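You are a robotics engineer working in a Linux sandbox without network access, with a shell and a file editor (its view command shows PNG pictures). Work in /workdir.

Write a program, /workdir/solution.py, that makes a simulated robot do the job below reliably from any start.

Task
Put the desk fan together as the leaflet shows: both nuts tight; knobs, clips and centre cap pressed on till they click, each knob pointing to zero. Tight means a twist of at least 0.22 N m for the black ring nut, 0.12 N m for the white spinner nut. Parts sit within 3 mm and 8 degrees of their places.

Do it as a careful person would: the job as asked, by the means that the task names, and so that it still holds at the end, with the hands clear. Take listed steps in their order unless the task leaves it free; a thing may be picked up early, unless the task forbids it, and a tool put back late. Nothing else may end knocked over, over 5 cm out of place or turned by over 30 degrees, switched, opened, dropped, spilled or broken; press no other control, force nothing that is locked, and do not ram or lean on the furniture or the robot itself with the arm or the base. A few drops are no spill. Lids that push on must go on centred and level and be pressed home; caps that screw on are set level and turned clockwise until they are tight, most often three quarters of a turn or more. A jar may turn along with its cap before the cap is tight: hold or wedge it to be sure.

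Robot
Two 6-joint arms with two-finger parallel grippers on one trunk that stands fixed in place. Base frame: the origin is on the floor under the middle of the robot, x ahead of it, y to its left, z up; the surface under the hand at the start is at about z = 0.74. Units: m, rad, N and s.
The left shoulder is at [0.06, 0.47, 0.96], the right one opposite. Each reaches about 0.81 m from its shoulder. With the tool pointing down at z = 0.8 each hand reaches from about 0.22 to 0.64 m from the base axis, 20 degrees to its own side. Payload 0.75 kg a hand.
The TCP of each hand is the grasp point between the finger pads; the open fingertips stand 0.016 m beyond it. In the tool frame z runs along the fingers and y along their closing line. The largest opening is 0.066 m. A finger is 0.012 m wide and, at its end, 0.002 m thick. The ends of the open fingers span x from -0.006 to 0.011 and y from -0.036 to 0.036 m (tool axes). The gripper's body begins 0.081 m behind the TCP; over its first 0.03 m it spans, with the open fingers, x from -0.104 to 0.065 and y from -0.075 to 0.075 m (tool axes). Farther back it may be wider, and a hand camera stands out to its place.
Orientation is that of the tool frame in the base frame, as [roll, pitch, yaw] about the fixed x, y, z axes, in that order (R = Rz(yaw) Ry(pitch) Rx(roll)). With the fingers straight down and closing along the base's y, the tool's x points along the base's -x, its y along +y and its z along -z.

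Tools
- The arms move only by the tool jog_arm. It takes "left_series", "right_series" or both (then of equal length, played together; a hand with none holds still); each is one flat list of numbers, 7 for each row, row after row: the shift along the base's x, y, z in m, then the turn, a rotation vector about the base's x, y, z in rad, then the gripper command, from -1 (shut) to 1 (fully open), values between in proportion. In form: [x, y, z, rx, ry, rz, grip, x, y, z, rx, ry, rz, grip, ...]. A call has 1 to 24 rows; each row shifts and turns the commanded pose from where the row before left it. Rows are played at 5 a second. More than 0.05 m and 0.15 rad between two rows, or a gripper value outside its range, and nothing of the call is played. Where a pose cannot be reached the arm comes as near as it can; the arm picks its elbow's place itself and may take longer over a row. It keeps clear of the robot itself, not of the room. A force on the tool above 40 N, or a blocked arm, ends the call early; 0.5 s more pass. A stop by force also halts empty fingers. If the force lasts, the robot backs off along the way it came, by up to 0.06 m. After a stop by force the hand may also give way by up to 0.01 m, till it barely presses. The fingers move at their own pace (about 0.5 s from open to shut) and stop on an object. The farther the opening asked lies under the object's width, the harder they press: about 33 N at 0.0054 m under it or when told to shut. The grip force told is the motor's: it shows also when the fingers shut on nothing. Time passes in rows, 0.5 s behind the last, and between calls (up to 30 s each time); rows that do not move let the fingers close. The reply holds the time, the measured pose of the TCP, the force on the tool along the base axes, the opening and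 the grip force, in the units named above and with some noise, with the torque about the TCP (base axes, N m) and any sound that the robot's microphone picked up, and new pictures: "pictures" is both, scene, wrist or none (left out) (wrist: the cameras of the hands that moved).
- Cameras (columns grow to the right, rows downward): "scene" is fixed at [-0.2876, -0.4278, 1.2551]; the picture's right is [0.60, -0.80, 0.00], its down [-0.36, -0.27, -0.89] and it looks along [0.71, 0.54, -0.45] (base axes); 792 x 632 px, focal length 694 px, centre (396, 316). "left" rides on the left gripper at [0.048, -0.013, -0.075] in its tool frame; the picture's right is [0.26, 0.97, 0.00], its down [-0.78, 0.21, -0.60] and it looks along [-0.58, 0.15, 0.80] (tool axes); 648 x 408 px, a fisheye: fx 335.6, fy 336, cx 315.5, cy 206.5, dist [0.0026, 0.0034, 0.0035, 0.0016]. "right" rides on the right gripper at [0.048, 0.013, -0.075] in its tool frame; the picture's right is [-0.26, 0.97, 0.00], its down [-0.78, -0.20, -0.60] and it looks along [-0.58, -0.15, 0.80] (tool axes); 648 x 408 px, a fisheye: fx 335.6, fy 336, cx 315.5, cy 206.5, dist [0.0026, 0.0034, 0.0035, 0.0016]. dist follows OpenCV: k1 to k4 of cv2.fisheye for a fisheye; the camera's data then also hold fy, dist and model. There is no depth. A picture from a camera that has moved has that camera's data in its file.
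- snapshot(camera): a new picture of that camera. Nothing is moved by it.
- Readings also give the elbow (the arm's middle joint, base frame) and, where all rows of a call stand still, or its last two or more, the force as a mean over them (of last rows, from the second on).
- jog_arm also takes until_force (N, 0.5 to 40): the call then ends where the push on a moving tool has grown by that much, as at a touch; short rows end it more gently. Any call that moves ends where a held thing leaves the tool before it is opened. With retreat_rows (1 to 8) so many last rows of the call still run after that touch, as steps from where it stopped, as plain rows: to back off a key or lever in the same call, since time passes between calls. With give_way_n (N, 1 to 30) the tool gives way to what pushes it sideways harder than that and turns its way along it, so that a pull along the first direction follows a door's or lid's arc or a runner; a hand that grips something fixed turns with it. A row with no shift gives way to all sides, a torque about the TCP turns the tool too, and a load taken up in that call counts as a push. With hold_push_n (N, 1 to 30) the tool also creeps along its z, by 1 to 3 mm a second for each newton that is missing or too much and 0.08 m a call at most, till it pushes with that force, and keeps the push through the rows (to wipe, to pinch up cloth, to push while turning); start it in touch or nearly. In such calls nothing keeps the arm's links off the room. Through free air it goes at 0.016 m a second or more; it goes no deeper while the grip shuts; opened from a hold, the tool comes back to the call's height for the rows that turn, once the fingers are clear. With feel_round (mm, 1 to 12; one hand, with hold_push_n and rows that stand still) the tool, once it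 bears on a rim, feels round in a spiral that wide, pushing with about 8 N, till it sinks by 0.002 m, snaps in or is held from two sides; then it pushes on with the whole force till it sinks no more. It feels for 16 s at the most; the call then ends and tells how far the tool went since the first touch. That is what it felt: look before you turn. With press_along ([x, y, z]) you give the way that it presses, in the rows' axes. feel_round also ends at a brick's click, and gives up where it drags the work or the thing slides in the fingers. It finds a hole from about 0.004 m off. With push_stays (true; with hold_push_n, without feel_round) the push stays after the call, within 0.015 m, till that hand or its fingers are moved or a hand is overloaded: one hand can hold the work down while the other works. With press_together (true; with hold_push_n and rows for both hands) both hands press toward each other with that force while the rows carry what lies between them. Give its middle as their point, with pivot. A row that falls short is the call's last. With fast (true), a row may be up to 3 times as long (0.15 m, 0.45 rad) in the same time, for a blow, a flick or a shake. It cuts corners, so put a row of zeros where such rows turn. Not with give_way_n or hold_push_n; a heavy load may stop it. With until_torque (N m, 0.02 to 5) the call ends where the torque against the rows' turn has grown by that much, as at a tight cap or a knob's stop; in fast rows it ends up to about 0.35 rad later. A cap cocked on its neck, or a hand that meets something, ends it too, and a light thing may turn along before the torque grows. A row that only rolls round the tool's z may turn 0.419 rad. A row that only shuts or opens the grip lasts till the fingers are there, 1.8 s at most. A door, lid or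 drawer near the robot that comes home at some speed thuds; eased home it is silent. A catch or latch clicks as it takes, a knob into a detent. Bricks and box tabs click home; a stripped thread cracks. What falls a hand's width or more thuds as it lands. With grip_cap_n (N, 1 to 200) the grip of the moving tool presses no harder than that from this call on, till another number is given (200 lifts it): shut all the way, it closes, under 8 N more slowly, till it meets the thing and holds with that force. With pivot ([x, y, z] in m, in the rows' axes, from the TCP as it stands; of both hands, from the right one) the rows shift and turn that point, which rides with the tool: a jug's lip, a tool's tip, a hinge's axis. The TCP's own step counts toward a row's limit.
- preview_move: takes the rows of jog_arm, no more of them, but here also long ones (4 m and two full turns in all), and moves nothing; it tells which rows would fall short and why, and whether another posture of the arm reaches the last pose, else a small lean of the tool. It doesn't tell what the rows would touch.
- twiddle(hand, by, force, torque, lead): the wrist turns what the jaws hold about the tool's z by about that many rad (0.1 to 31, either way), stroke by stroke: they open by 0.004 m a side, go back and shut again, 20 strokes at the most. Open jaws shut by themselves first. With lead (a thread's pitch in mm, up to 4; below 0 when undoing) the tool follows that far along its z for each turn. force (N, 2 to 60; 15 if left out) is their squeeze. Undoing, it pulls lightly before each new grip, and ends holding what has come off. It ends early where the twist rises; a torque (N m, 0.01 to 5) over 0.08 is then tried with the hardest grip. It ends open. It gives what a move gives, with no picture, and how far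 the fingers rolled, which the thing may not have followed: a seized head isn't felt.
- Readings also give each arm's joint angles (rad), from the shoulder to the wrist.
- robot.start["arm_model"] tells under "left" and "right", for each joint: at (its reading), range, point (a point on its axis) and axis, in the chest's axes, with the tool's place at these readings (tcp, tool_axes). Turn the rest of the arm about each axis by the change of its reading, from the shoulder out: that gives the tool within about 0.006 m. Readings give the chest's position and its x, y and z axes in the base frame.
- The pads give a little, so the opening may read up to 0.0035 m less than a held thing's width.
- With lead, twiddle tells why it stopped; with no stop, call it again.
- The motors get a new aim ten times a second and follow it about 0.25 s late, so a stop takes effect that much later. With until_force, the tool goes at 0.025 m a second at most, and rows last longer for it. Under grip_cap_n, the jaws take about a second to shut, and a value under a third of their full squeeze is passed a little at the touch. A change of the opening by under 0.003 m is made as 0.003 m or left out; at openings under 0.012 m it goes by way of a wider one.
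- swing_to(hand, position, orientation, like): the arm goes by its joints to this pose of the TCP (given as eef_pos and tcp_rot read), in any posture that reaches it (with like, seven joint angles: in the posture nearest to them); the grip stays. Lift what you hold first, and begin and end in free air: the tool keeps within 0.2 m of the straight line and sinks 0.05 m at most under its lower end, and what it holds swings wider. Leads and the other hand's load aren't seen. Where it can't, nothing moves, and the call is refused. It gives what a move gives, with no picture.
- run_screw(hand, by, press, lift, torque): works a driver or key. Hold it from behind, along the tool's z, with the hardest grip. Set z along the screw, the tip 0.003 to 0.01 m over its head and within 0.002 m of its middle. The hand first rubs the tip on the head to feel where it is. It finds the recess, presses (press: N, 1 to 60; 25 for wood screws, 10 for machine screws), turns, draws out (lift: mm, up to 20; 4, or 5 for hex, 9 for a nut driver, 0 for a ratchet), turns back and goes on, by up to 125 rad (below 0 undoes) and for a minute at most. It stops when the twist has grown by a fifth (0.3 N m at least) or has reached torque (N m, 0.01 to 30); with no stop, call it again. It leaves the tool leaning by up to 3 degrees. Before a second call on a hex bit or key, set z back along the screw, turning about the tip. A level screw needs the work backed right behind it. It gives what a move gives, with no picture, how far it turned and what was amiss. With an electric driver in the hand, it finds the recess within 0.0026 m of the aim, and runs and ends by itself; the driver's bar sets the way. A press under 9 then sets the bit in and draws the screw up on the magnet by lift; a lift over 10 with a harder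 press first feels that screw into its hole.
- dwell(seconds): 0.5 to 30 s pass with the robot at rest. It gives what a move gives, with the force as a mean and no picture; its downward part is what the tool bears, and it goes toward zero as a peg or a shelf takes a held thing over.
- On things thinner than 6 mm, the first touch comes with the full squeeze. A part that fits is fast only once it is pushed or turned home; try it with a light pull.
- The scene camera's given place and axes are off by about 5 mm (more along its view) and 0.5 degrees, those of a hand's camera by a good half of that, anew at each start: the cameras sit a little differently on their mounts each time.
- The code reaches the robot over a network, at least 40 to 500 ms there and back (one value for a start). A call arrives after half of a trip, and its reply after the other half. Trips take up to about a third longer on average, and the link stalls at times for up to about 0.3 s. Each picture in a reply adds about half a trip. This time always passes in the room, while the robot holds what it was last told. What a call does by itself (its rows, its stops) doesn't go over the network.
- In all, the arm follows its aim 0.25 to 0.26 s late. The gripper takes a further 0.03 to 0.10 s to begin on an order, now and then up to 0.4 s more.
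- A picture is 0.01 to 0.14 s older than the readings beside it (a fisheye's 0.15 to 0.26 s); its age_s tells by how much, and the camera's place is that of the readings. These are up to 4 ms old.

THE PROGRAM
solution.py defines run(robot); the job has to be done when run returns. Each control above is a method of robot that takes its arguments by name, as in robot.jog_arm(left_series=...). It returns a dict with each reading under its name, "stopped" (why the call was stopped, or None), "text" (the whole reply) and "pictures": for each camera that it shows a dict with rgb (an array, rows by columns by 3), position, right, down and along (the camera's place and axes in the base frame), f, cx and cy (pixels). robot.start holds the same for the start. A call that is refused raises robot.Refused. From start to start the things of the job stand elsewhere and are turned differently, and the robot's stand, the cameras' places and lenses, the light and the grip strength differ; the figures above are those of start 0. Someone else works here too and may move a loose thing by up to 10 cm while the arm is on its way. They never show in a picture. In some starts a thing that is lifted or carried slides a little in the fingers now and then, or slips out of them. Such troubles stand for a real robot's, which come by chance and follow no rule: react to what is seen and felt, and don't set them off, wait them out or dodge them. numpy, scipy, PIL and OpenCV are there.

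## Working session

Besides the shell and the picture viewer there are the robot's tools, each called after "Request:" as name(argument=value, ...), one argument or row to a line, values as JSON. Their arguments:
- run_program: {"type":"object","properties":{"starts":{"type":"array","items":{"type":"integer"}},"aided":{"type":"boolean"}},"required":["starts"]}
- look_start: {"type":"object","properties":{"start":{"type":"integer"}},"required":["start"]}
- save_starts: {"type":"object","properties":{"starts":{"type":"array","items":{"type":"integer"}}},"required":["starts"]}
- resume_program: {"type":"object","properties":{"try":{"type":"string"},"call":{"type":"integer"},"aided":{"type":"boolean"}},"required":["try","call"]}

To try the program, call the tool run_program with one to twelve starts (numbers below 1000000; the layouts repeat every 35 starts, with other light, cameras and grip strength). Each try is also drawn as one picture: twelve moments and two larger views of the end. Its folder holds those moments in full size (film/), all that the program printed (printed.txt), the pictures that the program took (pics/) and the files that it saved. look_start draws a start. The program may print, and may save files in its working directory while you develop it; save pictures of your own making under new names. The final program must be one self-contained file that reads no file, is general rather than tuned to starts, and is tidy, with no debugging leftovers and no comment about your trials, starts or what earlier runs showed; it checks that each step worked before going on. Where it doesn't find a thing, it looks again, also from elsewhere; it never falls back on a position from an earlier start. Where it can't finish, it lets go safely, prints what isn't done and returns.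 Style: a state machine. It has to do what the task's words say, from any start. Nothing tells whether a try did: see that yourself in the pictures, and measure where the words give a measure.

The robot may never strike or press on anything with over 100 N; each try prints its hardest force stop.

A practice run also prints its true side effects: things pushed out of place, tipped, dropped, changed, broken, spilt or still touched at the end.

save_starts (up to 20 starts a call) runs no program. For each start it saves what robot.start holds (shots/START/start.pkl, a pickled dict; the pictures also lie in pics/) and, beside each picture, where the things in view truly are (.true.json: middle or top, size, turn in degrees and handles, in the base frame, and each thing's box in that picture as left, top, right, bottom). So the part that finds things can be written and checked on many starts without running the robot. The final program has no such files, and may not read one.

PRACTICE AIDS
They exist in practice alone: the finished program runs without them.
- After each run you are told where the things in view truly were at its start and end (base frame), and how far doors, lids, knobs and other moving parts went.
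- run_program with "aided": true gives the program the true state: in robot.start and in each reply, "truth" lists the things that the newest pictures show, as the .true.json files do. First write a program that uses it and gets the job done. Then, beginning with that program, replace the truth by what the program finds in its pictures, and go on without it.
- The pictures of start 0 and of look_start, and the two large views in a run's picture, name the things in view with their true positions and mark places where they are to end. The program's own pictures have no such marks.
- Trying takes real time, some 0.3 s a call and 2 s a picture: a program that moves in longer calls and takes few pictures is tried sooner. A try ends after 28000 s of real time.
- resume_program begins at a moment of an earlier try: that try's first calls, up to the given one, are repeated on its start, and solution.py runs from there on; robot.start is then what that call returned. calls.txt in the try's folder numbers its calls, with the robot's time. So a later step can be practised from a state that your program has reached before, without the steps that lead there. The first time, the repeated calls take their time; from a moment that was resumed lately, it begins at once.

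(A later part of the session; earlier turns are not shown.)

```bash
cd /workdir && cat src/c_view.py src/d_fingers.py
```

```text
from b_shapes import *  # BUILD-DROP

# ----------------------------------------------------------------------------------------------
# Pictures, and the fitting of bodies to their edges.
# ----------------------------------------------------------------------------------------------


class View:
    """One picture with its lens.  Points are given in the camera's frame (right, down, along)."""

    def __init__(self, picture):
        self.smooth = cv2.GaussianBlur(np.asarray(picture["rgb"], np.uint16) * 256, (0, 0), 0.7)
        self.height, self.width = self.smooth.shape[:2]
        axes = np.c_[picture["right"], picture["down"], picture["along"]]
        self.pose = pose(picture["position"], Rotation.from_matrix(axes).as_matrix())
        self.fisheye = picture.get("model") == "fisheye"
        self.focal = np.array([picture["f"], picture.get("fy", picture["f"])], float)
        self.centre = np.array([picture["cx"], picture["cy"]], float) - (0 if self.fisheye else 0.5)
        self.bend = np.r_[np.asarray(picture.get("dist", np.zeros(4)), float)[3::-1], 1]
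        self.free = np.ones((self.height, self.width), bool)

    def project(self, points):
        points = np.asarray(points, float)
        if not self.fisheye:
            return points[..., :2] / np.maximum(points[..., 2:], 1e-6) * self.focal + self.centre
        aside = np.hypot(points[..., :1], points[..., 1:2]) + 1e-12
        angle = np.arctan2(aside, points[..., 2:])
        return points[..., :2] * (angle * np.polyval(self.bend, angle ** 2) / aside) * self.focal + self.centre

    def rays(self, pixels):
        flat = (np.asarray(pixels, float) - self.centre) / self.focal
        bent = np.hypot(flat[..., :1], flat[..., 1:]) + 1e-12
        angle = bent if self.fisheye else np.arctan(bent)
        for _ in range(5 if self.fisheye else 0):
            angle = bent / np.polyval(self.bend, angle ** 2)
        return np.concatenate([flat / bent * np.sin(angle), np.cos(angle)], axis=-1)

    def sees(self, pixels, border=3):
        """Which pixels lie in the picture and are not covered by the hand."""
        column, row = np.round(np.nan_to_num(pixels)).astype(int).T
        inside = (column >= border) & (column < self.width - border) & (row >= border) & (row < self.height - border)
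        return inside & self.free[np.clip(row, 0, self.height - 1), np.clip(column, 0, self.width - 1)]

    def colours(self, pixels):
        pixels = np.asarray(pixels, np.float32)
        grid = pixels.reshape(-1, 1, 2) if pixels.ndim < 3 else pixels.reshape(len(pixels), -1, 2)
        found = cv2.remap(self.smooth, grid, None, cv2.INTER_LINEAR, borderMode=cv2.BORDER_REPLICATE)
        return found.reshape(pixels.shape[:-1] + (3,)) / np.float32(256)


# For each look, the mix of log colours that falls where an edge is crossed from the inside.
FALLING = np.array([[0, 0, 0], [0.2, 0.3, 0.5], [-0.4, -0.4, -0.2], [-1, 0.5, 0.5], [1, 0, -1]], np.float32)


def edge_strength(inner, outer, looks):
    """How strongly the colours on the two sides speak of an edge with that look."""
    mean = (inner + outer).sum(-1) / 6
    strength = norm(inner - outer, axis=-1) / np.sqrt(mean + 12)
    fall = np.einsum("n...c,nc->n...", np.log((inner + 12) / (outer + 12)), FALLING[looks])
    plain = (looks == ANY).reshape((-1,) + (1,) * (fall.ndim - 1))
    return np.where(plain | (fall > 0), strength, 0)


class Outline:
    """The edges of a body as they should lie in a picture.  `blockers` are (body, pose) pairs."""

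    def __init__(self, view, body, where, blockers=()):
        points, tangents, outward, looks = body.edges(inverse(where)[:3, 3])
        points = apply(where, points)
        seen = view.sees(view.project(points))
        for other, other_where in blockers:
            back = inverse(other_where)
            seen[seen] = ~other.hides(apply(back, points[seen]), back[:3, 3], 1.0 * MM)
        self.points, self.looks = points[seen], looks[seen]
        self.pixels = view.project(self.points)
        self.slopes = np.stack([view.project(self.points + 1e-5 * axis) - self.pixels for axis in np.eye(3)], 2) / 1e-5
        tangents, outward = (np.einsum("nij,nj->ni", self.slopes, v[seen] @ where[:3, :3].T) for v in (tangents, outward))
        normals = tangents[:, ::-1] * [1, -1] / np.maximum(norm(tangents, axis=1), 1e-9)[:, None]
        self.normals = normals * np.where((normals * outward).sum(1) < 0, -1, 1)[:, None]

    def __len__(self):
        return len(self.points)

    def profiles(self, view, reach, step=0.5):
        """Offsets along the normals, in pixels, and the edge strength at each."""
        span = round(1 / step)
        offsets = np.arange(-round(reach / step) - span, round(reach / step) + span + 1) * step
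        colours = view.colours(self.pixels[:, None] + offsets[:, None] * self.normals[:, None])
        return offsets[span:-span], edge_strength(colours[:, :-2 * span], colours[:, 2 * span:], self.looks)

    def match(self, view, spread):
        """For each point, how far off the likeliest edge lies along its normal, and how sure that is."""
        offsets, strength = self.profiles(view, 2.5 * spread + 1)
        before, middle, after = strength[:, :-2], strength[:, 1:-1], strength[:, 2:]
        sure = np.where((middle > before) & (middle >= after), middle ** 2 / (middle ** 2 + 1.5), 0)
        best = np.argmax(sure * np.exp(-0.5 * (offsets[1:-1] / (1.5 * spread)) ** 2), axis=1)
        pick = np.arange(len(self)), best
        curve = np.minimum(before[pick] - 2 * middle[pick] + after[pick], -1e-6)
        shift = np.clip(0.5 * (before[pick] - after[pick]) / curve, -1, 1)
        return offsets[1:-1][best] + shift * (offsets[1] - offsets[0]), sure[pick]

    def jacobian(self, origin):
        """How the points move along their normals for a step of the body in the camera's frame."""
        by_shift = np.einsum("ni,nij->nj", self.normals, self.slopes)
        return np.c_[by_shift, np.cross(self.points - origin, by_shift)]


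class Fit:
    """A pose in the camera's frame, its covariance, and the share of the edges that bear it out."""

    def __init__(self, where, covariance=None, support=0.0, count=0):
        self.where, self.covariance, self.support, self.count = where, covariance, support, count


def spread_of(shift, twist, axes=None):
    """Covariance of a pose from standard deviations along the given axes."""
    frame = np.kron(np.eye(2), np.eye(3) if axes is None else axes)
    return frame @ np.diag(np.r_[np.resize(shift, 3), np.resize(twist, 3)] ** 2) @ frame.T


def fit_edges(view, body, where, expected, covariance, blockers=(), spreads=(4, 3, 2, 1.5, 1, 0.8, 0.8)):
    """Draw the body's pose onto the picture's edges, held by what is expected of it."""
    prior = np.linalg.inv(covariance)
    fit = Fit(where, covariance)
    for spread in spreads:
        outline = Outline(view, body, where, blockers)
        if len(outline) < 8:
            return Fit(where, covariance)
        offsets, sure = outline.match(view, spread)
        jacobian = outline.jacobian(where[:3, 3])
        wanted = difference(expected, where)
        step = np.zeros(6)
        for _ in range(4):
            misses = offsets - jacobian @ step
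            weights = sure / (1 + (misses / spread) ** 2) ** 2 / max(spread, 1.0) ** 2
            information = jacobian.T @ (jacobian * weights[:, None]) + prior
            step = np.linalg.solve(information, jacobian.T @ (weights * offsets) + prior @ wanted)
        where = nudged(where, step)
        support = float(np.mean(sure * np.exp(-0.5 * (offsets - jacobian @ step) ** 2)))
        fit = Fit(where, np.linalg.inv(information), support, len(outline))
    return fit


def slide(view, body, where, reach, blockers=()):
    """Search the picture round a pose for the best match of the body's outline, by turning the
    camera.  Returns the score and the pose."""
    outline = Outline(view, body, where, blockers)
    if len(outline) < 8:
        return 0.0, where
    chosen = np.unique(np.linspace(0, len(outline) - 1, 160).astype(int))
    stride = max(1.5, reach / 12)
    line = np.arange(-math.ceil(reach / stride), math.ceil(reach / stride) + 1) * stride
    shifts = np.stack(np.meshgrid(line, line), -1).reshape(-1, 2)
    pixels = outline.pixels[chosen, None] + shifts
    across = outline.normals[chosen, None] * (0.6 + 0.6 * stride)
    strength = edge_strength(view.colours(pixels - across), view.colours(pixels + across), outline.looks[chosen])
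    scores = (strength ** 2 / (strength ** 2 + 6)).mean(0)
    best = np.argmax(scores)
    middle = outline.pixels.mean(0)
    swing = turn_between(view.rays(middle), view.rays(middle + shifts[best]))
    return float(scores[best]), pose(rotation=swing) @ where


def sight(view, body, guesses, shift, twist, reach=0.0, blockers=(), tries=3):
    """The best fit near any of the guessed poses, all in the base frame.  Shift and twist say how
    far it may be from its guess, and the reach how far round each guess the picture is searched."""
    back = inverse(view.pose)
    blockers = [(other, back @ where) for other, where in blockers]
    covariance = spread_of(shift, twist, back[:3, :3])
    starts = [(0.0, back @ guess, back @ guess) for guess in guesses]
    if reach:
        pixels = reach * view.focal[0] / norm(starts[0][1][:3, 3])
        starts = [(*slide(view, body, guess, pixels, blockers), guess) for _, _, guess in starts]
        starts = sorted(starts, key=lambda start: -start[0])[:tries]
    fits = [fit_edges(view, body, start, guess, covariance, blockers) for _, start, guess in starts]
    best = max(fits, key=lambda fit: fit.support)
    best.pose = view.pose @ best.where
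    return best
from c_view import *  # BUILD-DROP

# ----------------------------------------------------------------------------------------------
# The fingers as the hand's camera sees them.  Millimetres in the tool frame; y counts outward
# from the pad.
# ----------------------------------------------------------------------------------------------

FULL_GAP = 0.066
TIP_X = 2.5
TIP_Z = 16.0
FINGER_HULLS = (
    [(4.8, -0.1, 16), (-4.8, -0.1, 16), (4.8, 2.2, 16), (-4.8, 2.2, 16),
     (17, 4.5, -40), (16.3, 26.2, -40), (-25, 5.5, -40), (-25, 26, -40)],
    [(x, y, z) for y in (5.5, 26) for x, z in ((17, -38), (21, -40.5), (23.5, -46), (23.5, -52), (21.5, -57), (17, -61),
                                               (17, -80), (-29, -80), (-29, -52), (-25, -40))],
)


def finger_points(points, side, gap):
    return (np.array(points, float) + [TIP_X, gap / MM / 2, 0]) * [1, side, 1]


def open_fingers(gap):
    """The outlines of both fingers near their tips."""
    wires = []
    for side in (1, -1):
        near, far, outer, outer_root, far_root = finger_points(
            [(4.82, -0.09, TIP_Z), (-4.82, -0.09, TIP_Z), (4.82, 2.16, TIP_Z), (14.18, 21.86, -30), (-17.8, 3.53, -20)],
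            side, gap)
        wires += [Wire(outer, outer_root, (0, side, 0.3), DARK, 30), Wire(far, far_root, (-1, 0, 0), DARK, 30),
                  Wire(far, near, (0, 0, 1), DARK, 10)]
    return Body(wires)


def mask_fingers(view, mount, gap):
    """Mark the pixels that the fingers cover."""
    covered = np.zeros(view.free.shape, np.uint8)
    shares = np.linspace(0, 1, 7)[:, None, None, None]
    for side in (1, -1):
        for hull in FINGER_HULLS:
            corners = apply(inverse(mount), finger_points(hull, side, gap) * MM)
            pixels = view.project(corners[:, None] * shares + corners * (1 - shares)).reshape(-1, 2)
            cv2.fillConvexPoly(covered, cv2.convexHull(np.round(pixels).astype(np.int32)), 1)
    view.free = cv2.dilate(covered, np.ones((5, 5), np.uint8)) == 0


def fit_mount(view, given, gap):
    """The camera's true place on the hand, from the open fingers in its picture."""
    expected = inverse(given)
    covariance = spread_of((3 * MM, 3 * MM, 6 * MM), 0.3 * DEG)
    lever = np.eye(6)
    lever[:3, 3:] = np.cross(np.eye(3), expected[:3, 3]).T
    covariance = lever @ covariance @ lever.T
    starts = [nudged(expected, np.array([0, down, depth, 0, 0, 0]) * MM) for down in (-2, 2) for depth in (-6, 0, 6)]
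    fits = [fit_edges(view, open_fingers(gap), start, expected, covariance, spreads=(10, 8, 6, 4, 3, 2, 1, 0.7, 0.7))
            for start in starts]
    best = max(fits, key=lambda fit: fit.support)
    return inverse(best.where), best.support
```

```bash
cd /workdir && cat src/e_parts.py
```

```text
from d_fingers import *  # BUILD-DROP

# ----------------------------------------------------------------------------------------------
# The parts of the fan.  Each has its origin in the middle of its underside and z along its axis;
# the stand's origin is under the motor's axis, with the knobs toward -y.
# ----------------------------------------------------------------------------------------------

TAB_RADIUS = 84.3
TAB_ANGLES = (45, 135, 225, 315)
KNOB_X, KNOB_Y = 32.0, -66.0


def stand_body():
    solids = [Solid((62.1, 72.1, 22.5), (0, 20.8), shows="tc", at=placed(0, -22), pitch=4),
              Solid((62, 72, 22.4), (1, 18), ANY, "b", placed(0, -22), pitch=8),
              Solid(26.9, (45.9, 87.8)),
              Solid((12.6, 12.6, 0.3), (87.8, 93.1), ANY, "tc"),
              Solid(9.9, (93.1, 106.4), ANY, "tc"),
              Solid(2.8, (106.4, 144), ANY, "ts")]
    for side in (-1, 1):
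        solids += [Solid(2.85, (22, 30.5), ANY, "s", placed(side * KNOB_X, KNOB_Y), pitch=1.5),
                   Solid((3.2, 9.9, 0.5), (22, 71.3), ANY, "tcs", placed(side * 31.3, 0), pitch=4),
                   Solid(7.55, (34.6, 39.1), TEAL, "tbs", placed(0, 0, 62.5, rot_y(side * 90 * DEG)))]
        for vent in (rot_z(angle * DEG) for angle in range(0, 360, 20)):
            solids.append(Wire(vent @ (27, side * 1.2, 54), vent @ (27, side * 1.2, 72), vent @ (0, side, 0), DARK, 4))
    return Body(solids)


def white_guard_body():
    solids = [Solid(76.6, (26, 36.3), shows="tcbsh", hole=71.9, pitch=4),
              Solid(27.2, (0, 5.2), shows="tch", hole=(13.2, 13.2, 0.2))]
    for tab in map(round_about, TAB_ANGLES):
        solids += [Solid((9.4, 7, 2), (32, 36.5), shows="t", at=tab @ placed(82.3)),
                   Solid(2.4, (36.5, 48.9), ANY, "ts", tab @ placed(TAB_RADIUS))]
    return Body(solids)


def teal_guard_body():
    solids = [Solid(76.5, (0, 6), TEAL, "bs", hole=72.5, pitch=4),
              Solid(21.7, (30, 33.2), TEAL, "t"),
              Solid(9.8, (33.2, 43.5), ANY, "tc")]
    for tab in map(round_about, TAB_ANGLES):
        solids += [Solid((9.4, 6.9, 2), (0, 4.7), TEAL, "tb", tab @ placed(82.3)),
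                   Solid(3.8, (0, 4.7), ANY, "hc", tab @ placed(TAB_RADIUS), hole=2.8, solid=False)]
    return Body(solids)


def propeller_body():
    blade = np.array([(16.1, -13.6, 3.5), (25.9, -25.4, 2.8), (35.8, -33.4, 2.8), (44.2, -33.5, 3.8),
                      (52.9, -28.6, 5.2), (62.0, -11.5, 8.3), (62.8, 6.1, 10.9), (56.7, 22.2, 13.5),
                      (49.1, 30.4, 14.9), (41.0, 32.5, 16.0), (30.9, 28.3, 16.6), (17.2, 13.9, 15.8)])
    solids = [Solid(15.1, (0, 20), ANY, "tch", hole=3.0, pitch=1.5)]
    for angle in (0, 120, 240):
        corners = blade @ rot_z(angle * DEG).T
        solids += [Wire(a, b, np.cross(b - a, UP), WARM, 4) for a, b in zip(corners, corners[1:])]
    return Body(solids)


def knob_body(look):
    return Body([Solid(13.1, (0, 13.7), look, "tbs", pitch=1.5),
                 Solid((1.2, 5.1, 0.1), (15.9, 16), LIGHT, "t", placed(0, 5.9), pitch=0.8, solid=False)])


def lid_body(radius, height, *marks):
    return Body([Solid(radius, (0, height), ANY, "t", pitch=1.5),
                 Solid(radius, (0, height - 1), ANY, "bs", pitch=1.5), *marks])


def hoops(*rings):
    """Thin rings, as (radius, height) pairs, that stand in for a guard's wires."""
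    return [Solid(radius, (z - 1, z), hole=radius - 1) for radius, z in rings]


class Kind:
    """A sort of part.  Sizes are given in millimetres.
    tint: the mixes of log colours in which it stands out from what lies round it
    period: the turn in degrees after which it looks the same, 0 if it is round
    hold: the width between the pads, the height of their middle, and of the fingertips"""

    def __init__(self, name, body, radius, height, tint, hold, period=0, bulk=()):
        self.name, self.body, self.tint, self.period = name, body, np.atleast_2d(np.asarray(tint, np.float32)), period
        self.radius, self.height = radius * MM, height * MM
        self.small = radius < 30
        self.width, self.hold_z, self.tips_z = np.array(hold) * MM
        solids = [solid for solid in body.solids if solid.solid] + list(bulk)
        self.skin = np.concatenate([solid.skin(5 * MM) for solid in solids]
                                   + [solid.rows[0] for solid in body.solids if isinstance(solid, Wire)])
        self.hull = Hull(self.skin)
        self.opening = min(self.width + 14 * MM, FULL_GAP)
        self.release = min(self.width + 10 * MM, FULL_GAP)
        self.hover = max(35 * MM, self.height - self.tips_z + 15 * MM)


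BLACK, WHITE, BRIGHT = (-0.4, -0.4, -0.4), (0, 0.6, 2.4), 3 * np.eye(3, dtype=np.float32)
STAND = Kind("stand", stand_body(), 104, 144, BRIGHT, (53.8, 82, 73), 360)
SPEED_KNOB = Kind("speed knob", knob_body(DARK), 13.1, 16, BLACK, (26.2, 10, 5), 360)
TIMER_KNOB = Kind("timer knob", knob_body(WARM), 13.1, 16, (1, -1, 0), (26.2, 10, 5), 360)
WHITE_GUARD = Kind("white guard", white_guard_body(), 92, 49, BRIGHT, (4.7, 32, 28.3), 90,
                   hoops((50, 5), (62, 10), (71, 20)))
RING_NUT = Kind("ring nut", Body([Solid(20.1, (0, 9.8), DARK, "tbsh", hole=11.1, pitch=1.5)]),
                20.1, 10, BLACK, (39.5, 5.5, 2))
SPACER = Kind("spacer", Body([Solid(8.05, (0, 8.3), WARM, "tcbsh", hole=3.0, pitch=1)]),
              8.05, 8.3, (-0.3, 1.5, -1.2), (16.1, 5, 2.2))
PROPELLER = Kind("propeller", propeller_body(), 63, 20, [(1, -1, 0), (0.5, 0, -0.5)], (30.2, 17, 13.8), 120)
SPINNER_NUT = Kind("spinner nut", lid_body(12.1, 13.5), 12.1, 14.5, WHITE, (24.2, 8, 4))
TEAL_GUARD = Kind("teal guard", teal_guard_body(), 92, 44, (-2, 1, 1), (19.6, 39, 35.3), 90,
                  hoops((76, 14), (70, 22), (60, 28), (45, 32), (33, 33)))
CLIP = Kind("clip", Body([Solid(6.35, (0, 11.4), DARK, "tbs", pitch=1)]), 6.35, 12.6, BLACK, (12.7, 8.5, 4.5))
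CAP = Kind("centre cap", lid_body(19.1, 12.7, Solid(13.95, (13.9, 14), DARK, "t", pitch=2, solid=False),
                                  Solid(12.15, (13.9, 14), LIGHT, "t", pitch=2, solid=False)),
           19.1, 14, WHITE, (38.2, 8, 4))
KNOBS, NUTS, GUARDS = (SPEED_KNOB, TIMER_KNOB), (RING_NUT, SPINNER_NUT), (WHITE_GUARD, TEAL_GUARD)


class Thing:
    """One part and where it lies."""

    def __init__(self, kind, where):
        self.kind, self.pose = kind, where

    @property
    def middle(self):
        return apply(self.pose, UP * self.kind.height / 2)

    @property
    def upright(self):
        return tilt_of(self.pose) < 7 * DEG

    @property
    def skin(self):
        return apply(self.pose, self.kind.skin)

    def covers(self, place):
        """Whether the place lies within its outline or right at it, seen from above."""
        if self.kind is STAND:
            return bool(np.all(np.abs(apply(inverse(self.pose), [*place[:2], 0])[:2] / MM - (0, -22)) < (62, 72)))
        radius = {PROPELLER: 20 * MM, WHITE_GUARD: 70 * MM, TEAL_GUARD: 76 * MM}.get(self.kind, self.kind.radius + 4 * MM)
        return norm(self.middle[:2] - place[:2]) < radius
```

```bash
cd /workdir && cat src/f_arm.py
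```

```text
from e_parts import *  # BUILD-DROP

# ----------------------------------------------------------------------------------------------
# One arm: its linkage, what its readings miss, and moves that allow for the joints' friction.
# Joints: waist, shoulder, elbow, forearm roll, wrist pitch, wrist twist.
# ----------------------------------------------------------------------------------------------

UPPER_ARM, ELBOW_STEP, FOREARM, HAND_LENGTH = 0.3, 0.05955, 0.3, 0.2
ELBOW_REACH, ELBOW_LEAD = math.hypot(UPPER_ARM, ELBOW_STEP), math.atan2(ELBOW_STEP, UPPER_ARM)
JOINT_RANGE = np.array([(-2.6, -1.2, ELBOW_LEAD + 0.24, -2.0, 0.22, -2.95), (2.6, 1.2, 2.75, 2.0, 2.1, 2.95)])
DOWN = np.diag([-1.0, 1.0, -1.0])
WRIST_DROOP = 0.007
USUAL_ERRORS = np.r_[np.zeros(8), 4 * MM]
JOINT_STIFFNESS = np.array([57.0, 240.0, 220.0, 30.0, 37.0, 10.0])
SHOULDER, TWIST = np.eye(6)[[1, 5]]


class Setback(Exception):
    """A step did not go as planned."""


def turns_about(axis, angles):
    first, second = (axis + 1) % 3, (axis + 2) % 3
    result = np.zeros(np.shape(angles) + (3, 3))
    result[..., axis, axis] = 1
    result[..., first, first] = result[..., second, second] = np.cos(angles)
    result[..., second, first], result[..., first, second] = np.sin(angles), -np.sin(angles)
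    return result


def linkage(shoulder, joints):
    """The tool's poses and the elbow's places for joint angles."""
    q = np.moveaxis(np.asarray(joints, float), -1, 0)
    upper = turns_about(2, q[0]) @ turns_about(1, q[1])
    lower = upper @ turns_about(1, q[2])
    elbow = shoulder + upper @ np.array([ELBOW_STEP, 0, UPPER_ARM])
    tool = np.zeros(q[0].shape + (4, 4))
    tool[..., :3, :3] = lower @ turns_about(2, q[3]) @ turns_about(1, q[4]) @ turns_about(2, q[5])
    tool[..., :3, 3] = elbow + lower[..., 2] * FOREARM + tool[..., :3, 2] * HAND_LENGTH
    tool[..., 3, 3] = 1
    return tool, elbow


def joint_angles(shoulder, tool):
    """The joint angles for the tool's poses; the elbow comes out straight beyond the reach."""
    x, y, z = np.moveaxis(tool[..., :3, 3] - tool[..., :3, 2] * HAND_LENGTH - shoulder, -1, 0)
    square = x ** 2 + y ** 2 + z ** 2
    bend = np.arccos(np.clip((square - ELBOW_REACH ** 2 - FOREARM ** 2) / (2 * ELBOW_REACH * FOREARM), -1, 1))
    waist = np.arctan2(y, x)
    slope = np.arctan2(np.hypot(x, y), z) - np.arctan2(FOREARM * np.sin(bend), ELBOW_REACH + FOREARM * np.cos(bend))
    wrist = np.swapaxes(turns_about(2, waist) @ turns_about(1, slope + bend), -1, -2) @ tool[..., :3, :3]
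    return np.stack([waist, slope - ELBOW_LEAD, bend + ELBOW_LEAD, np.arctan2(wrist[..., 1, 2], wrist[..., 0, 2]),
                     np.arccos(np.clip(wrist[..., 2, 2], -1, 1)), np.arctan2(wrist[..., 2, 1], -wrist[..., 2, 0])], -1)


def wrist_droop(joints):
    """How far the hand's weight turns the wrist beyond its readings."""
    slope, roll, pitch = joints[..., 1] + joints[..., 2], joints[..., 3], joints[..., 4]
    droop = np.zeros(np.shape(joints))
    droop[..., 3] = -np.sin(slope) * np.sin(pitch) * np.sin(roll)
    droop[..., 4] = np.sin(slope) * np.cos(pitch) * np.cos(roll) + np.cos(slope) * np.sin(pitch)
    return droop * WRIST_DROOP


def friction_lag(joints):
    """How far each joint's command stands from it after a move toward lesser and greater angles."""
    forearm = FOREARM * math.sin(joints[1] + joints[2])
    reach = ELBOW_REACH * math.sin(joints[1] + ELBOW_LEAD) + forearm
    sag = np.array([0, -39 * reach, -34 * forearm, 0, 0, 0])
    band = np.array([2, max(35 * reach - 2.5, 4), 7, 3, 3.2, 2.4])
    return (sag - band) * 1e-3, (sag + band) * 1e-3


def hand_turn(yaw, lean):
    """Fingers down, the camera looking toward the yaw, and the tips swung that way by the lean."""
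    return turns_about(2, yaw) @ turns_about(1, -np.asarray(lean)) @ DOWN


def straight(first, last, count):
    step = difference(last, first)
    return np.array([nudged(first, step * (k + 1) / count) for k in range(count)])


class Link:
    """The robot, with its latest readings and a count of the clicks that it has heard."""

    def __init__(self, robot):
        self.robot, self.latest = robot, robot.start
        self.clicks = 0

    def call(self, control, **arguments):
        try:
            reply = getattr(self.robot, control)(**arguments)
        except self.robot.Refused as refusal:
            raise Setback(f"{control} was refused: {refusal}")
        if "left_eef_pos" in reply:
            self.latest = reply
        self.clicks += sum(line.startswith("heard") and ("snap" in line or "click" in line) for line in reply["text"].splitlines())
        return reply


class Arm:
    def __init__(self, link, name):
        self.link, self.name = link, name
        self.side = 1 if name == "left" else -1
        start = link.robot.start
        self.shoulder = np.array(start["arm_model"][name]["point"][1]) + np.round(start["chest position"], 3)
        self.errors = USUAL_ERRORS
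        self.mount = inverse(self.read_pose()) @ View(start["pictures"][name]).pose
        self.aim = joint_angles(self.shoulder, pose(self.reading("eef_pos") + 7 * MM * UP, DOWN))
        self.opening = FULL_GAP

    def reading(self, name):
        return np.array(self.link.latest[f"{self.name}_{name}"], float)

    def read_pose(self):
        return pose(self.reading("eef_pos"), Rotation.from_euler("xyz", self.reading("tcp_rot")).as_matrix())

    @property
    def joints(self):
        return joint_angles(self.shoulder, self.read_pose())

    @property
    def gap(self):
        return float(self.reading("finger_gap"))

    @property
    def grip_command(self):
        return float(np.clip(2 * self.opening / FULL_GAP - 1, -1, 1))

    @property
    def tool(self):
        return self.tool_at(self.joints)

    def tool_at(self, joints, errors=None):
        """Where the tool truly is at these readings."""
        errors = self.errors if errors is None else errors
        return linkage(self.shoulder + errors[6:], joints + errors[:6] + wrist_droop(joints))[0]

    def joints_for(self, tool):
        joints = joint_angles(self.shoulder + self.errors[6:], tool)
        joints = joints - self.errors[:6] - wrist_droop(joints)
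        joints[..., 5] = wrap(joints[..., 5])
        return joints

    def slack(self, joints):
        """How far the joints are from their nearest limit."""
        return np.minimum(joints - JOINT_RANGE[0], JOINT_RANGE[1] - joints).min(-1)

    def rows_to(self, aims, pace):
        """Rows that take the command through these joint angles, at most `pace` metres each."""
        rows, here = [], self.aim
        for aim in aims:
            for count in range(1, 200):
                tools = linkage(self.shoulder, np.linspace(here, aim, count + 1))[0]
                steps = np.array([difference(b, a) for a, b in zip(tools, tools[1:])])
                if norm(steps[:, :3], axis=1).max() <= pace and norm(steps[:, 3:], axis=1).max() <= 0.145:
                    break
            rows += [[*map(float, step), self.grip_command] for step in steps]
            here = aim
        return rows

    def send(self, rows, **options):
        """Play rows.  A stop that was not asked for is a setback."""
        reply = self.link.call("jog_arm", **{f"{self.name}_series": np.ravel(rows).tolist()}, **options)
        if reply["stopped"]:
            self.aim = self.joints
            if not {"until_torque", "feel_round"} & set(options):
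                raise Setback(reply["stopped"])
        return reply

    def play(self, aims, pace=0.04, rest=0, look=False, **options):
        """Send the command through joint angles, then rest for so many rows."""
        rows = self.rows_to(list(aims) + [aims[-1]] * rest, pace)
        batches = np.array_split(rows, math.ceil(len(rows) / 24))
        for number, batch in enumerate(batches, 1):
            pictures = {"pictures": "wrist"} if look and number == len(batches) else {}
            reply = self.send(batch, **pictures, **options)
            if reply["stopped"]:
                return reply
        self.aim = np.array(aims[-1])
        return reply

    def lead(self, path):
        """Commands that bring the joints along a path although friction holds each one back, and
        the way that each joint goes last."""
        aims, here, ahead, ways = [], self.joints, self.aim - self.joints, np.zeros(6)
        for joints in path:
            moving = np.abs(joints - here) > 1.2e-3
            ways = np.where(moving, np.sign(joints - here), ways)
            if not aims:
                aims.append(here + np.choose(ways.astype(int) + 1, np.insert(friction_lag(here), 1, ahead, 0)))
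            here = np.where(moving, joints, here)
            aims.append(here + np.choose(ways.astype(int) + 1, np.insert(friction_lag(here), 1, ahead, 0)))
        return aims, ways

    def follow(self, path, free=True, **options):
        """Go along a path of joint angles.  Where the hand comes to rest in free air, that tells
        where its command truly stands."""
        aims, ways = self.lead(path)
        reply = self.play(aims, **options)
        if free and options.get("rest"):
            low, high = friction_lag(self.joints)
            ahead = self.aim - self.joints
            self.aim += 0.5 * (np.choose(ways.astype(int) + 1, [low, np.clip(ahead, low, high), high]) - ahead)
        return reply

    def line(self, first, last):
        """Joint angles along a straight move of the tool."""
        step = difference(last, first)
        count = math.ceil(max(norm(step[:3]) / 0.03, norm(step[3:]) / 0.13, 1))
        return list(self.joints_for(straight(first, last, count)))

    def move(self, target, **options):
        return self.follow(self.line(self.tool, target), **options)

    def rates(self, joints, held):
        """How a frame that rides with the tool moves with each joint."""
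        here = self.tool_at(joints) @ held
        return np.array([difference(tool @ held, here) for tool in self.tool_at(joints + 1e-6 * np.eye(6))]).T / 1e-6

    def settle(self, target, held=np.eye(4), tolerance=0.5 * MM, height=1.2 * MM, lever=0.02):
        """Bring a frame that rides with the tool onto the target.  The wrist does the fine part,
        which leaves the friction of the big joints undisturbed."""
        for _ in range(7):
            miss = difference(target, self.tool @ held)
            if norm(miss[:2]) > 3.5 * MM or abs(miss[2]) > height or norm(miss[3:]) > 1.5 * DEG:
                self.move(target @ inverse(held), rest=1, pace=0.012)
            elif math.hypot(*miss[:2], miss[5] * lever) > tolerance:
                step = np.linalg.solve(self.rates(self.joints, held)[[0, 1, 5], 3:], miss[[0, 1, 5]])
                self.follow([self.joints + np.r_[0, 0, 0, step]], rest=1)
            else:
                break

    def relax(self, **options):
        """Take the command back to where the hand is, so that it presses on nothing."""
        return self.play([self.joints + np.mean(friction_lag(self.joints), 0)], pace=0.01, **options)

    def bear(self, held, force, rest=2, **options):
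        """Push straight down with the held frame, with this force beyond the shoulder's friction."""
        joints = self.joints
        low, high = friction_lag(joints)
        load = self.rates(joints, held)[2] * -force / JOINT_STIFFNESS
        return self.play([joints + np.where(SHOULDER * force > 0, high, (low + high) / 2) + load], pace=0.005, rest=rest,
                         **options)

    def feel(self, held, push=4, width=3):
        """Feel round for the hole.  The command creeps meanwhile; the load tells where to."""
        reply = self.play([self.aim], rest=1, hold_push_n=push, feel_round=width, press_along=[0, 0, -1])
        if not reply["stopped"]:
            load = self.rates(self.joints, held)[:3].T @ -self.reading("contact_force") / JOINT_STIFFNESS
            self.aim = self.joints + np.mean(friction_lag(self.joints), 0) + load
        return reply

    def roll(self, angle, rest=1, **options):
        """Turn the last joint alone."""
        count = math.ceil(abs(angle) / 0.4)
        step = linkage(self.shoulder, self.aim)[0][:3, 2] * angle / max(count, 1)
        rows = [[0, 0, 0, *step, self.grip_command]] * count + [[0] * 6 + [self.grip_command]] * rest
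        reply = self.send(rows, **options)
        if not reply["stopped"]:
            self.aim = self.aim + TWIST * angle
        return reply

    def grip(self, opening, rest=2, **options):
        self.opening = opening
        return self.play([self.aim], rest=rest, **options)

    def view(self, reply):
        view = View(reply["pictures"][self.name])
        view.arm, view.joints, view.gap = self, self.joints, self.gap
        return self.locate(view)

    def locate(self, view):
        view.pose = self.tool_at(view.joints) @ self.mount
        mask_fingers(view, self.mount, view.gap)
        return view

    def look(self):
        return self.view(self.link.call("snapshot", camera=self.name))
```

```bash
cd /workdir && cat src/g_finding.py
```

```text
from f_arm import *  # BUILD-DROP

# ----------------------------------------------------------------------------------------------
# Finding things.  Pictures are laid flat onto a map of the table; a part's colour and size tell
# where it may be, and its edges tell how it lies.
# ----------------------------------------------------------------------------------------------

TABLE_Z, BOARD_Z = 0.74, 0.748
BOARD_HALF = np.array([0.175, 0.39])
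CELL = 2 * MM
MAP = np.stack(np.meshgrid(np.arange(0.16, 0.76, CELL), np.arange(-0.68, 0.68, CELL), indexing="ij"), -1)


def overhead(view, z):
    """The picture's log colours on the map at this height; not a number where it shows nothing."""
    points = lifted(MAP.reshape(-1, 2), z)
    pixels = view.project(apply(inverse(view.pose), points))
    offsets = view.pose[:3, 3] - points
    seen = view.sees(pixels) & (offsets[:, 2] > (0.5 if view.fisheye else 0.2) * norm(offsets, axis=1))
    logs = np.log(view.colours(pixels.reshape(MAP.shape)) + 12)
    logs[~seen.reshape(MAP.shape[:2])] = np.nan
    return logs


def standing_out(logs, kind):
    """For each cell, in how many directions a small part's tint is stronger inside its outline than outside."""
    tint = cv2.GaussianBlur(logs @ kind.tint[0], (0, 0), 0.6)
    total, known = np.zeros((2, *tint.shape), np.float32)
    for angle in np.arange(16) * math.pi / 8:
        inner, outer = (np.roll(tint, np.round(along(angle)[:2] * radius / CELL).astype(int), (0, 1))
                        for radius in (0.65 * kind.radius, 1.1 * kind.radius + 6 * MM))
        contrast = np.tanh((inner - outer) / np.float32(0.35))
        shown = np.isfinite(contrast)
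        total += np.where(shown, contrast, 0)
        known += shown
    enough = known >= 11
    return enough * cv2.dilate(enough * total / np.maximum(known, 14), np.ones((3, 3), np.uint8)), enough


def tinted(logs, kind, inset):
    """For each cell, how far its colour departs from the board's toward a large part's tint."""
    known = np.isfinite(logs[..., 0])
    sample = logs[known & (inset > 20 * MM)]
    if len(sample) < 1500:
        return np.zeros((2, *known.shape))
    excess = (np.nan_to_num(logs - np.median(sample, 0)) @ kind.tint.T).min(-1)
    if kind is WHITE_GUARD:
        excess = cv2.morphologyEx(np.clip(excess, -0.3, 1), cv2.MORPH_TOPHAT, np.ones((4, 4), np.uint8)) * (excess > 0.2)
    return np.array([np.clip(excess - 0.1, 0, 1) * ((inset > 0) | (kind.tint is not BRIGHT)), known])


def likelihoods(views, kinds, board):
    """For each kind, a map of how well the pictures agree that such a part lies there."""
    sums = {kind: np.zeros((2, *MAP.shape[:2]), np.float32) for kind in kinds}
    inset, near = board.inset(MAP), board.near(MAP)
    for view in views:
        low, high = overhead(view, BOARD_Z + 7 * MM), overhead(view, BOARD_Z + 22 * MM)
        for kind in sums:
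            sums[kind] += standing_out(low, kind) if kind.small else tinted(high, kind, inset) * near
    return {kind: cv2.GaussianBlur(total / (seen + 0.4), (0, 0), 1.5 if kind.small else 0.4 * kind.radius / CELL)
            for kind, (total, seen) in sums.items()}


def peaks(scores, apart, count):
    """The best places of a map with their scores, at least so far apart."""
    scores = scores * (scores == cv2.dilate(scores, np.ones((5, 5), np.uint8)))
    for _ in range(count):
        best = np.unravel_index(np.argmax(scores), scores.shape)
        if scores[best] <= 0:
            return
        yield MAP[best], float(scores[best])
        scores = np.where(norm(MAP - MAP[best], axis=-1) < apart, 0, scores)


class Board:
    """The grey board that the parts lie on or next to."""

    def __init__(self, views):
        slopes = []
        for view in views:
            blue = cv2.GaussianBlur(overhead(view, BOARD_Z) @ np.float32([-1, 0, 1]), (0, 0), 1)
            slopes.append(np.clip(np.gradient(blue), -0.05, 0.05))
        slopes = (np.nansum(slopes, 0) / (np.isfinite(slopes).sum(0) + 1)).astype(np.float32)
        middle = (np.array(MAP.shape[:2]) - 1) / 2
        half = np.round(BOARD_HALF / CELL).astype(int)
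        options = []
        for yaw in np.arange(-10, 10.1, 0.5) * DEG:
            spin = rot_z(yaw)[:2, :2]
            warp = np.c_[spin.T, middle[::-1] - spin.T @ middle[::-1]]
            score = 0
            for axis in (0, 1):
                slope = cv2.warpAffine(slopes[axis], warp, MAP.shape[1::-1], flags=cv2.INTER_LINEAR | cv2.WARP_INVERSE_MAP)
                line = cv2.blur(slope, (2 * half[1], 1) if axis == 0 else (1, 2 * half[0]), borderType=cv2.BORDER_CONSTANT)
                score = score + np.roll(line, half[axis], axis) - np.roll(line, -half[axis], axis)
            best = np.unravel_index(np.argmax(score), score.shape)
            options.append((score[best], yaw, MAP[0, 0] + (middle + spin @ (best - middle)) * CELL))
        _, yaw, centre = max(options, key=lambda option: option[0])
        self.pose = pose([*centre, BOARD_Z], rot_z(yaw))

    def local(self, points):
        return (np.asarray(points)[..., :2] - self.pose[:2, 3]) @ self.pose[:2, :2]

    def inset(self, points):
        """How far inside the board's edge these points lie."""
        return (BOARD_HALF - np.abs(self.local(points))).min(-1)

    def near(self, points):
        """Which points lie on the board or beside it, short of the leaflet behind."""
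        return (self.inset(points) > -0.16) & (np.abs(self.local(points)[..., 0]) < BOARD_HALF[0] + 0.04)

    def ground(self, points):
        return np.where(self.inset(points) > -3 * MM, BOARD_Z, TABLE_Z)

    def outward(self, point):
        """The heading of the nearest edge."""
        local = self.local(point)
        axis = np.argmin(BOARD_HALF - np.abs(local))
        return heading(self.pose[:2, axis] * np.sign(local[axis]))


def lying(kind, place, rotation, ground):
    """The pose of a part, turned so, whose middle is over the place and whose foot is at that height."""
    where = pose([*place, 0] - rotation[:, 2] * kind.height / 2, rotation)
    return raised(where, ground - apply(where, kind.skin)[:, 2].min())


def ways_to_lie(kind, place, board):
    """Groups of poses in which such a part may rest at the place, each with how far it may tilt
    from them and how likely it is."""
    spins = [rot_z(yaw * DEG) for yaw in range(0, 1 if kind.small else kind.period, 15)]
    inset = board.inset(place)
    grounds = [z for z, near in ((BOARD_Z, inset > -10 * MM), (TABLE_Z, inset < 10 * MM - 0.8 * kind.radius)) if near]
    groups = [([lying(kind, place, spin, z) for spin in spins], 0.5 * DEG, 1.0) for z in grounds]
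    if -kind.radius - 10 * MM < inset < 10 * MM:
        out = board.outward(place)
        least = math.asin(min((BOARD_Z - TABLE_Z) / (2 * kind.radius), 1))
        tips = [rot_z(out) @ rot_y(tilt) for tilt in least * np.array([1.1, 1.5, 1.9]) if tilt < 50 * DEG]
        groups.append(([lying(kind, place, tip @ spin, TABLE_Z) for tip in tips for spin in spins], 4 * DEG, 0.93))
    if kind.small:
        sides = [rot_z(yaw * DEG) @ rot_y(90 * DEG) for yaw in range(0, 180, 20)]
        groups.append(([lying(kind, place, side, board.ground(place)) for side in sides], 1 * DEG, 0.85))
    return groups


def spun(where, kind, step):
    """The pose turned about its own axis through all that the kind's symmetry leaves open."""
    return [where @ round_about(yaw) for yaw in range(0, kind.period or 1, step)]


def pointed(view, where):
    """A knob's pose, turned so that its y runs along the light mark on its top."""
    turns = spun(where, SPEED_KNOB, 5)
    mark = np.linspace((0, 3, 16), (0, 9.5, 16), 6) * MM
    pixels = np.array([view.project(apply(inverse(view.pose) @ turned, mark)) for turned in turns])
    light = view.colours(pixels)[..., 1] * view.sees(pixels.reshape(-1, 2)).reshape(pixels.shape[:2])
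    return turns[np.argmax(light.mean(1))]


def pin_down(view, kind, guesses, shift, twist, reach=0.0, blockers=()):
    """Like sight, and with a second search for the turn about the axis where small marks alone show it."""
    fit = sight(view, kind.body, guesses, shift, twist, reach, blockers)
    if kind in KNOBS:
        return sight(view, kind.body, [pointed(view, fit.pose)], shift, twist, 0.0, blockers)
    if kind.small or not reach:
        return fit
    again = sight(view, kind.body, spun(fit.pose, kind, kind.period // 18), shift, twist, 5 * MM, blockers)
    return max(fit, again, key=lambda fit: fit.support)


def end_for_end(views, kind, where):
    """The pose, turned over if the end that shows best says so: the blind hole is in the underside."""
    ends = [(sense * unit(apply(inverse(where), view.pose[:3, 3]) - z * UP)[2], sense, z, view)
            for view in views for z, sense in ((kind.height - 0.8 * MM, 1), (0.0, -1))]
    facing, sense, z, view = max(ends, key=lambda end: end[0])
    if kind not in (*KNOBS, SPINNER_NUT, CLIP, CAP) or facing < 0.35:
        return where
    rings = [lifted(rounded_outline(*[share * kind.radius] * 3, 12)[0], z) for share in (0.12, 0.65)]
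    centre, around = (view.colours(view.project(apply(inverse(view.pose) @ where, ring))).mean(1) + 5 for ring in rings)
    hollow = np.median(centre) < 0.76 * np.quantile(around, 0.3)
    return where @ pose(kind.height * UP, DOWN) if hollow == (sense > 0) else where


def examine(views, kind, place, board, reach, blockers=()):
    """How such a part lies near the place, as these pictures show it."""
    options = []
    for guesses, tilt, odds in ways_to_lie(kind, place, board):
        fits = [pin_down(view, kind, guesses, (reach, reach, 1 * MM), (tilt, tilt, 10 * DEG), reach, blockers) for view in views]
        best = max(fits, key=lambda fit: fit.support)
        apart = np.mean([min(norm(Thing(kind, fit.pose).middle - Thing(kind, best.pose).middle), 8 * MM) for fit in fits])
        options.append((np.mean([fit.support for fit in fits]) * odds - apart / (25 * MM), best))
    return max(options, key=lambda option: option[0])[1]


def best_views(views, kind, place):
    """The pictures that show most of such a part at the place, the nearest and fullest first."""
    points = kind.skin[::7] + [*place, BOARD_Z]
    shares = {view: view.sees(view.project(apply(inverse(view.pose), points))).mean() for view in views}
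    return sorted((view for view in views if shares[view] > (0.95 if kind.small else 0.5)),
                  key=lambda view: norm(view.pose[:3, 3] - points.mean(0)) / shares[view])


def find_things(views, kinds, board, known=()):
    """The parts of these kinds that the pictures show besides those that are known.  Larger ones
    are sought first, since a piece of one may look like a smaller one."""
    things, maps = [], likelihoods(views, kinds, board)
    find_things.options = []  # DEBUG
    for kind in sorted(maps, key=lambda kind: -kind.radius):
        others = [*known, *things]
        blockers = [(thing.kind.body, thing.pose) for thing in others if not thing.kind.small]
        options = []
        for place, score in peaks(maps[kind] * board.near(MAP), min(2 * kind.radius, 50 * MM), 20):
            if score < 0.3 * kind.small or sum(support > 0.75 for support, _ in options) >= kinds.count(kind):
                break
            showing = best_views(views, kind, place)[:3]
            if showing and not any(thing.covers(place) for thing in others):
                fit = examine(showing, kind, place, board, 7 * MM if kind.small else 30 * MM, blockers)
                options.append((fit.support * (0.5 + 0.6 * score if kind.small else 1), Thing(kind, fit.pose)))
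                find_things.options.append((options[-1][1], fit.support, score))  # DEBUG
        options.sort(key=lambda option: -option[0])
        things += [thing for support, thing in options[:kinds.count(kind)] if support > 0.55]
    return things


def level_at(x, y, yaw):
    return pose([x, y, BOARD_Z], rot_z(yaw))


def find_landmarks(views, board):
    """The stand and the guards on the board, from cameras that may be some degrees off."""
    marks = []
    find_landmarks.log = []  # DEBUG
    for kind, scores in likelihoods(views, (STAND, *GUARDS), board).items():
        for place, _ in peaks(scores, 70 * MM, 5):
            fits = [pin_down(view, kind, spun(level_at(*place, 0), kind, 15), 20 * MM, (3 * DEG, 3 * DEG, 10 * DEG), 55 * MM)
                    for view in best_views(views, kind, place)[:3]]
            best = max(fits, key=lambda fit: fit.support, default=Fit(None))
            find_landmarks.log.append((kind.name[:5], [round(f.support, 2) for f in fits]))  # DEBUG
            if best.support > 0.56:
                marks.append(Thing(kind, level_at(*best.pose[:2, 3], yaw_of(best.pose))))
                break
    return marks


class Gauge:
    """Finds each arm's joint offsets from how large parts that stand on the board show in its pictures."""

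    def __init__(self, arms):
        self.arms, self.sightings = arms, []
        self.places = np.zeros((0, 3))

    def misses(self, x, sightings):
        errors, places = dict(zip(self.arms, x[:18].reshape(2, 9))), x[18:].reshape(-1, 3)
        rows = [(errors[arm] - USUAL_ERRORS) / np.repeat([0.04, 2 * MM, 4 * MM], [6, 2, 1]) for arm in self.arms]
        rows.append((places - self.places).ravel())
        for arm, joints, number, where, weight in sightings:
            camera = arm.tool_at(joints, errors[arm]) @ arm.mount
            miss = weight @ difference(inverse(camera) @ level_at(*places[number]), where)
            rows.append(miss / (1 + miss @ miss / 40) ** 0.25)
        return np.concatenate(rows)

    def add(self, marks, views, doubt):
        """Take these pictures of the marks into account.  The marks may lie off by the doubt."""
        first = len(self.places)
        self.places = np.r_[self.places, [[*mark.pose[:2, 3], yaw_of(mark.pose)] for mark in marks]]
        for reach in (doubt, 8 * MM):
            twist, sightings = reach / 0.5, list(self.sightings)
            for number, mark in enumerate(marks, first):
                for view in best_views(views, mark.kind, mark.pose[:2, 3]):
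                    guesses = [mark.pose @ pose(rotation=rot_z(yaw)) for yaw in (0, -twist, twist)]
                    fit = sight(view, mark.kind.body, guesses, reach / 2, twist, reach)
                    if fit.support > 0.55 and fit.count > 150:
                        weight = np.linalg.cholesky(np.linalg.inv(fit.covariance + spread_of(0.3 * MM, 0.002))).T
                        sightings.append((view.arm, view.joints, number, fit.where, weight))
            x = np.r_[self.arms[0].errors, self.arms[1].errors, self.places.ravel()]
            x = least_squares(self.misses, x, x_scale=0.01, args=(sightings,), max_nfev=15).x
            self.arms[0].errors, self.arms[1].errors = x[:18].reshape(2, 9)
            self.places = x[18:].reshape(-1, 3)
            for mark, place in zip(marks, self.places[first:]):
                mark.pose = level_at(*place)
            for view in views:
                view.arm.locate(view)
        self.sightings = sightings

    @property
    def sure(self):
        return all(sum(sighting[0] is arm for sighting in self.sightings) >= 3 for arm in self.arms)
```

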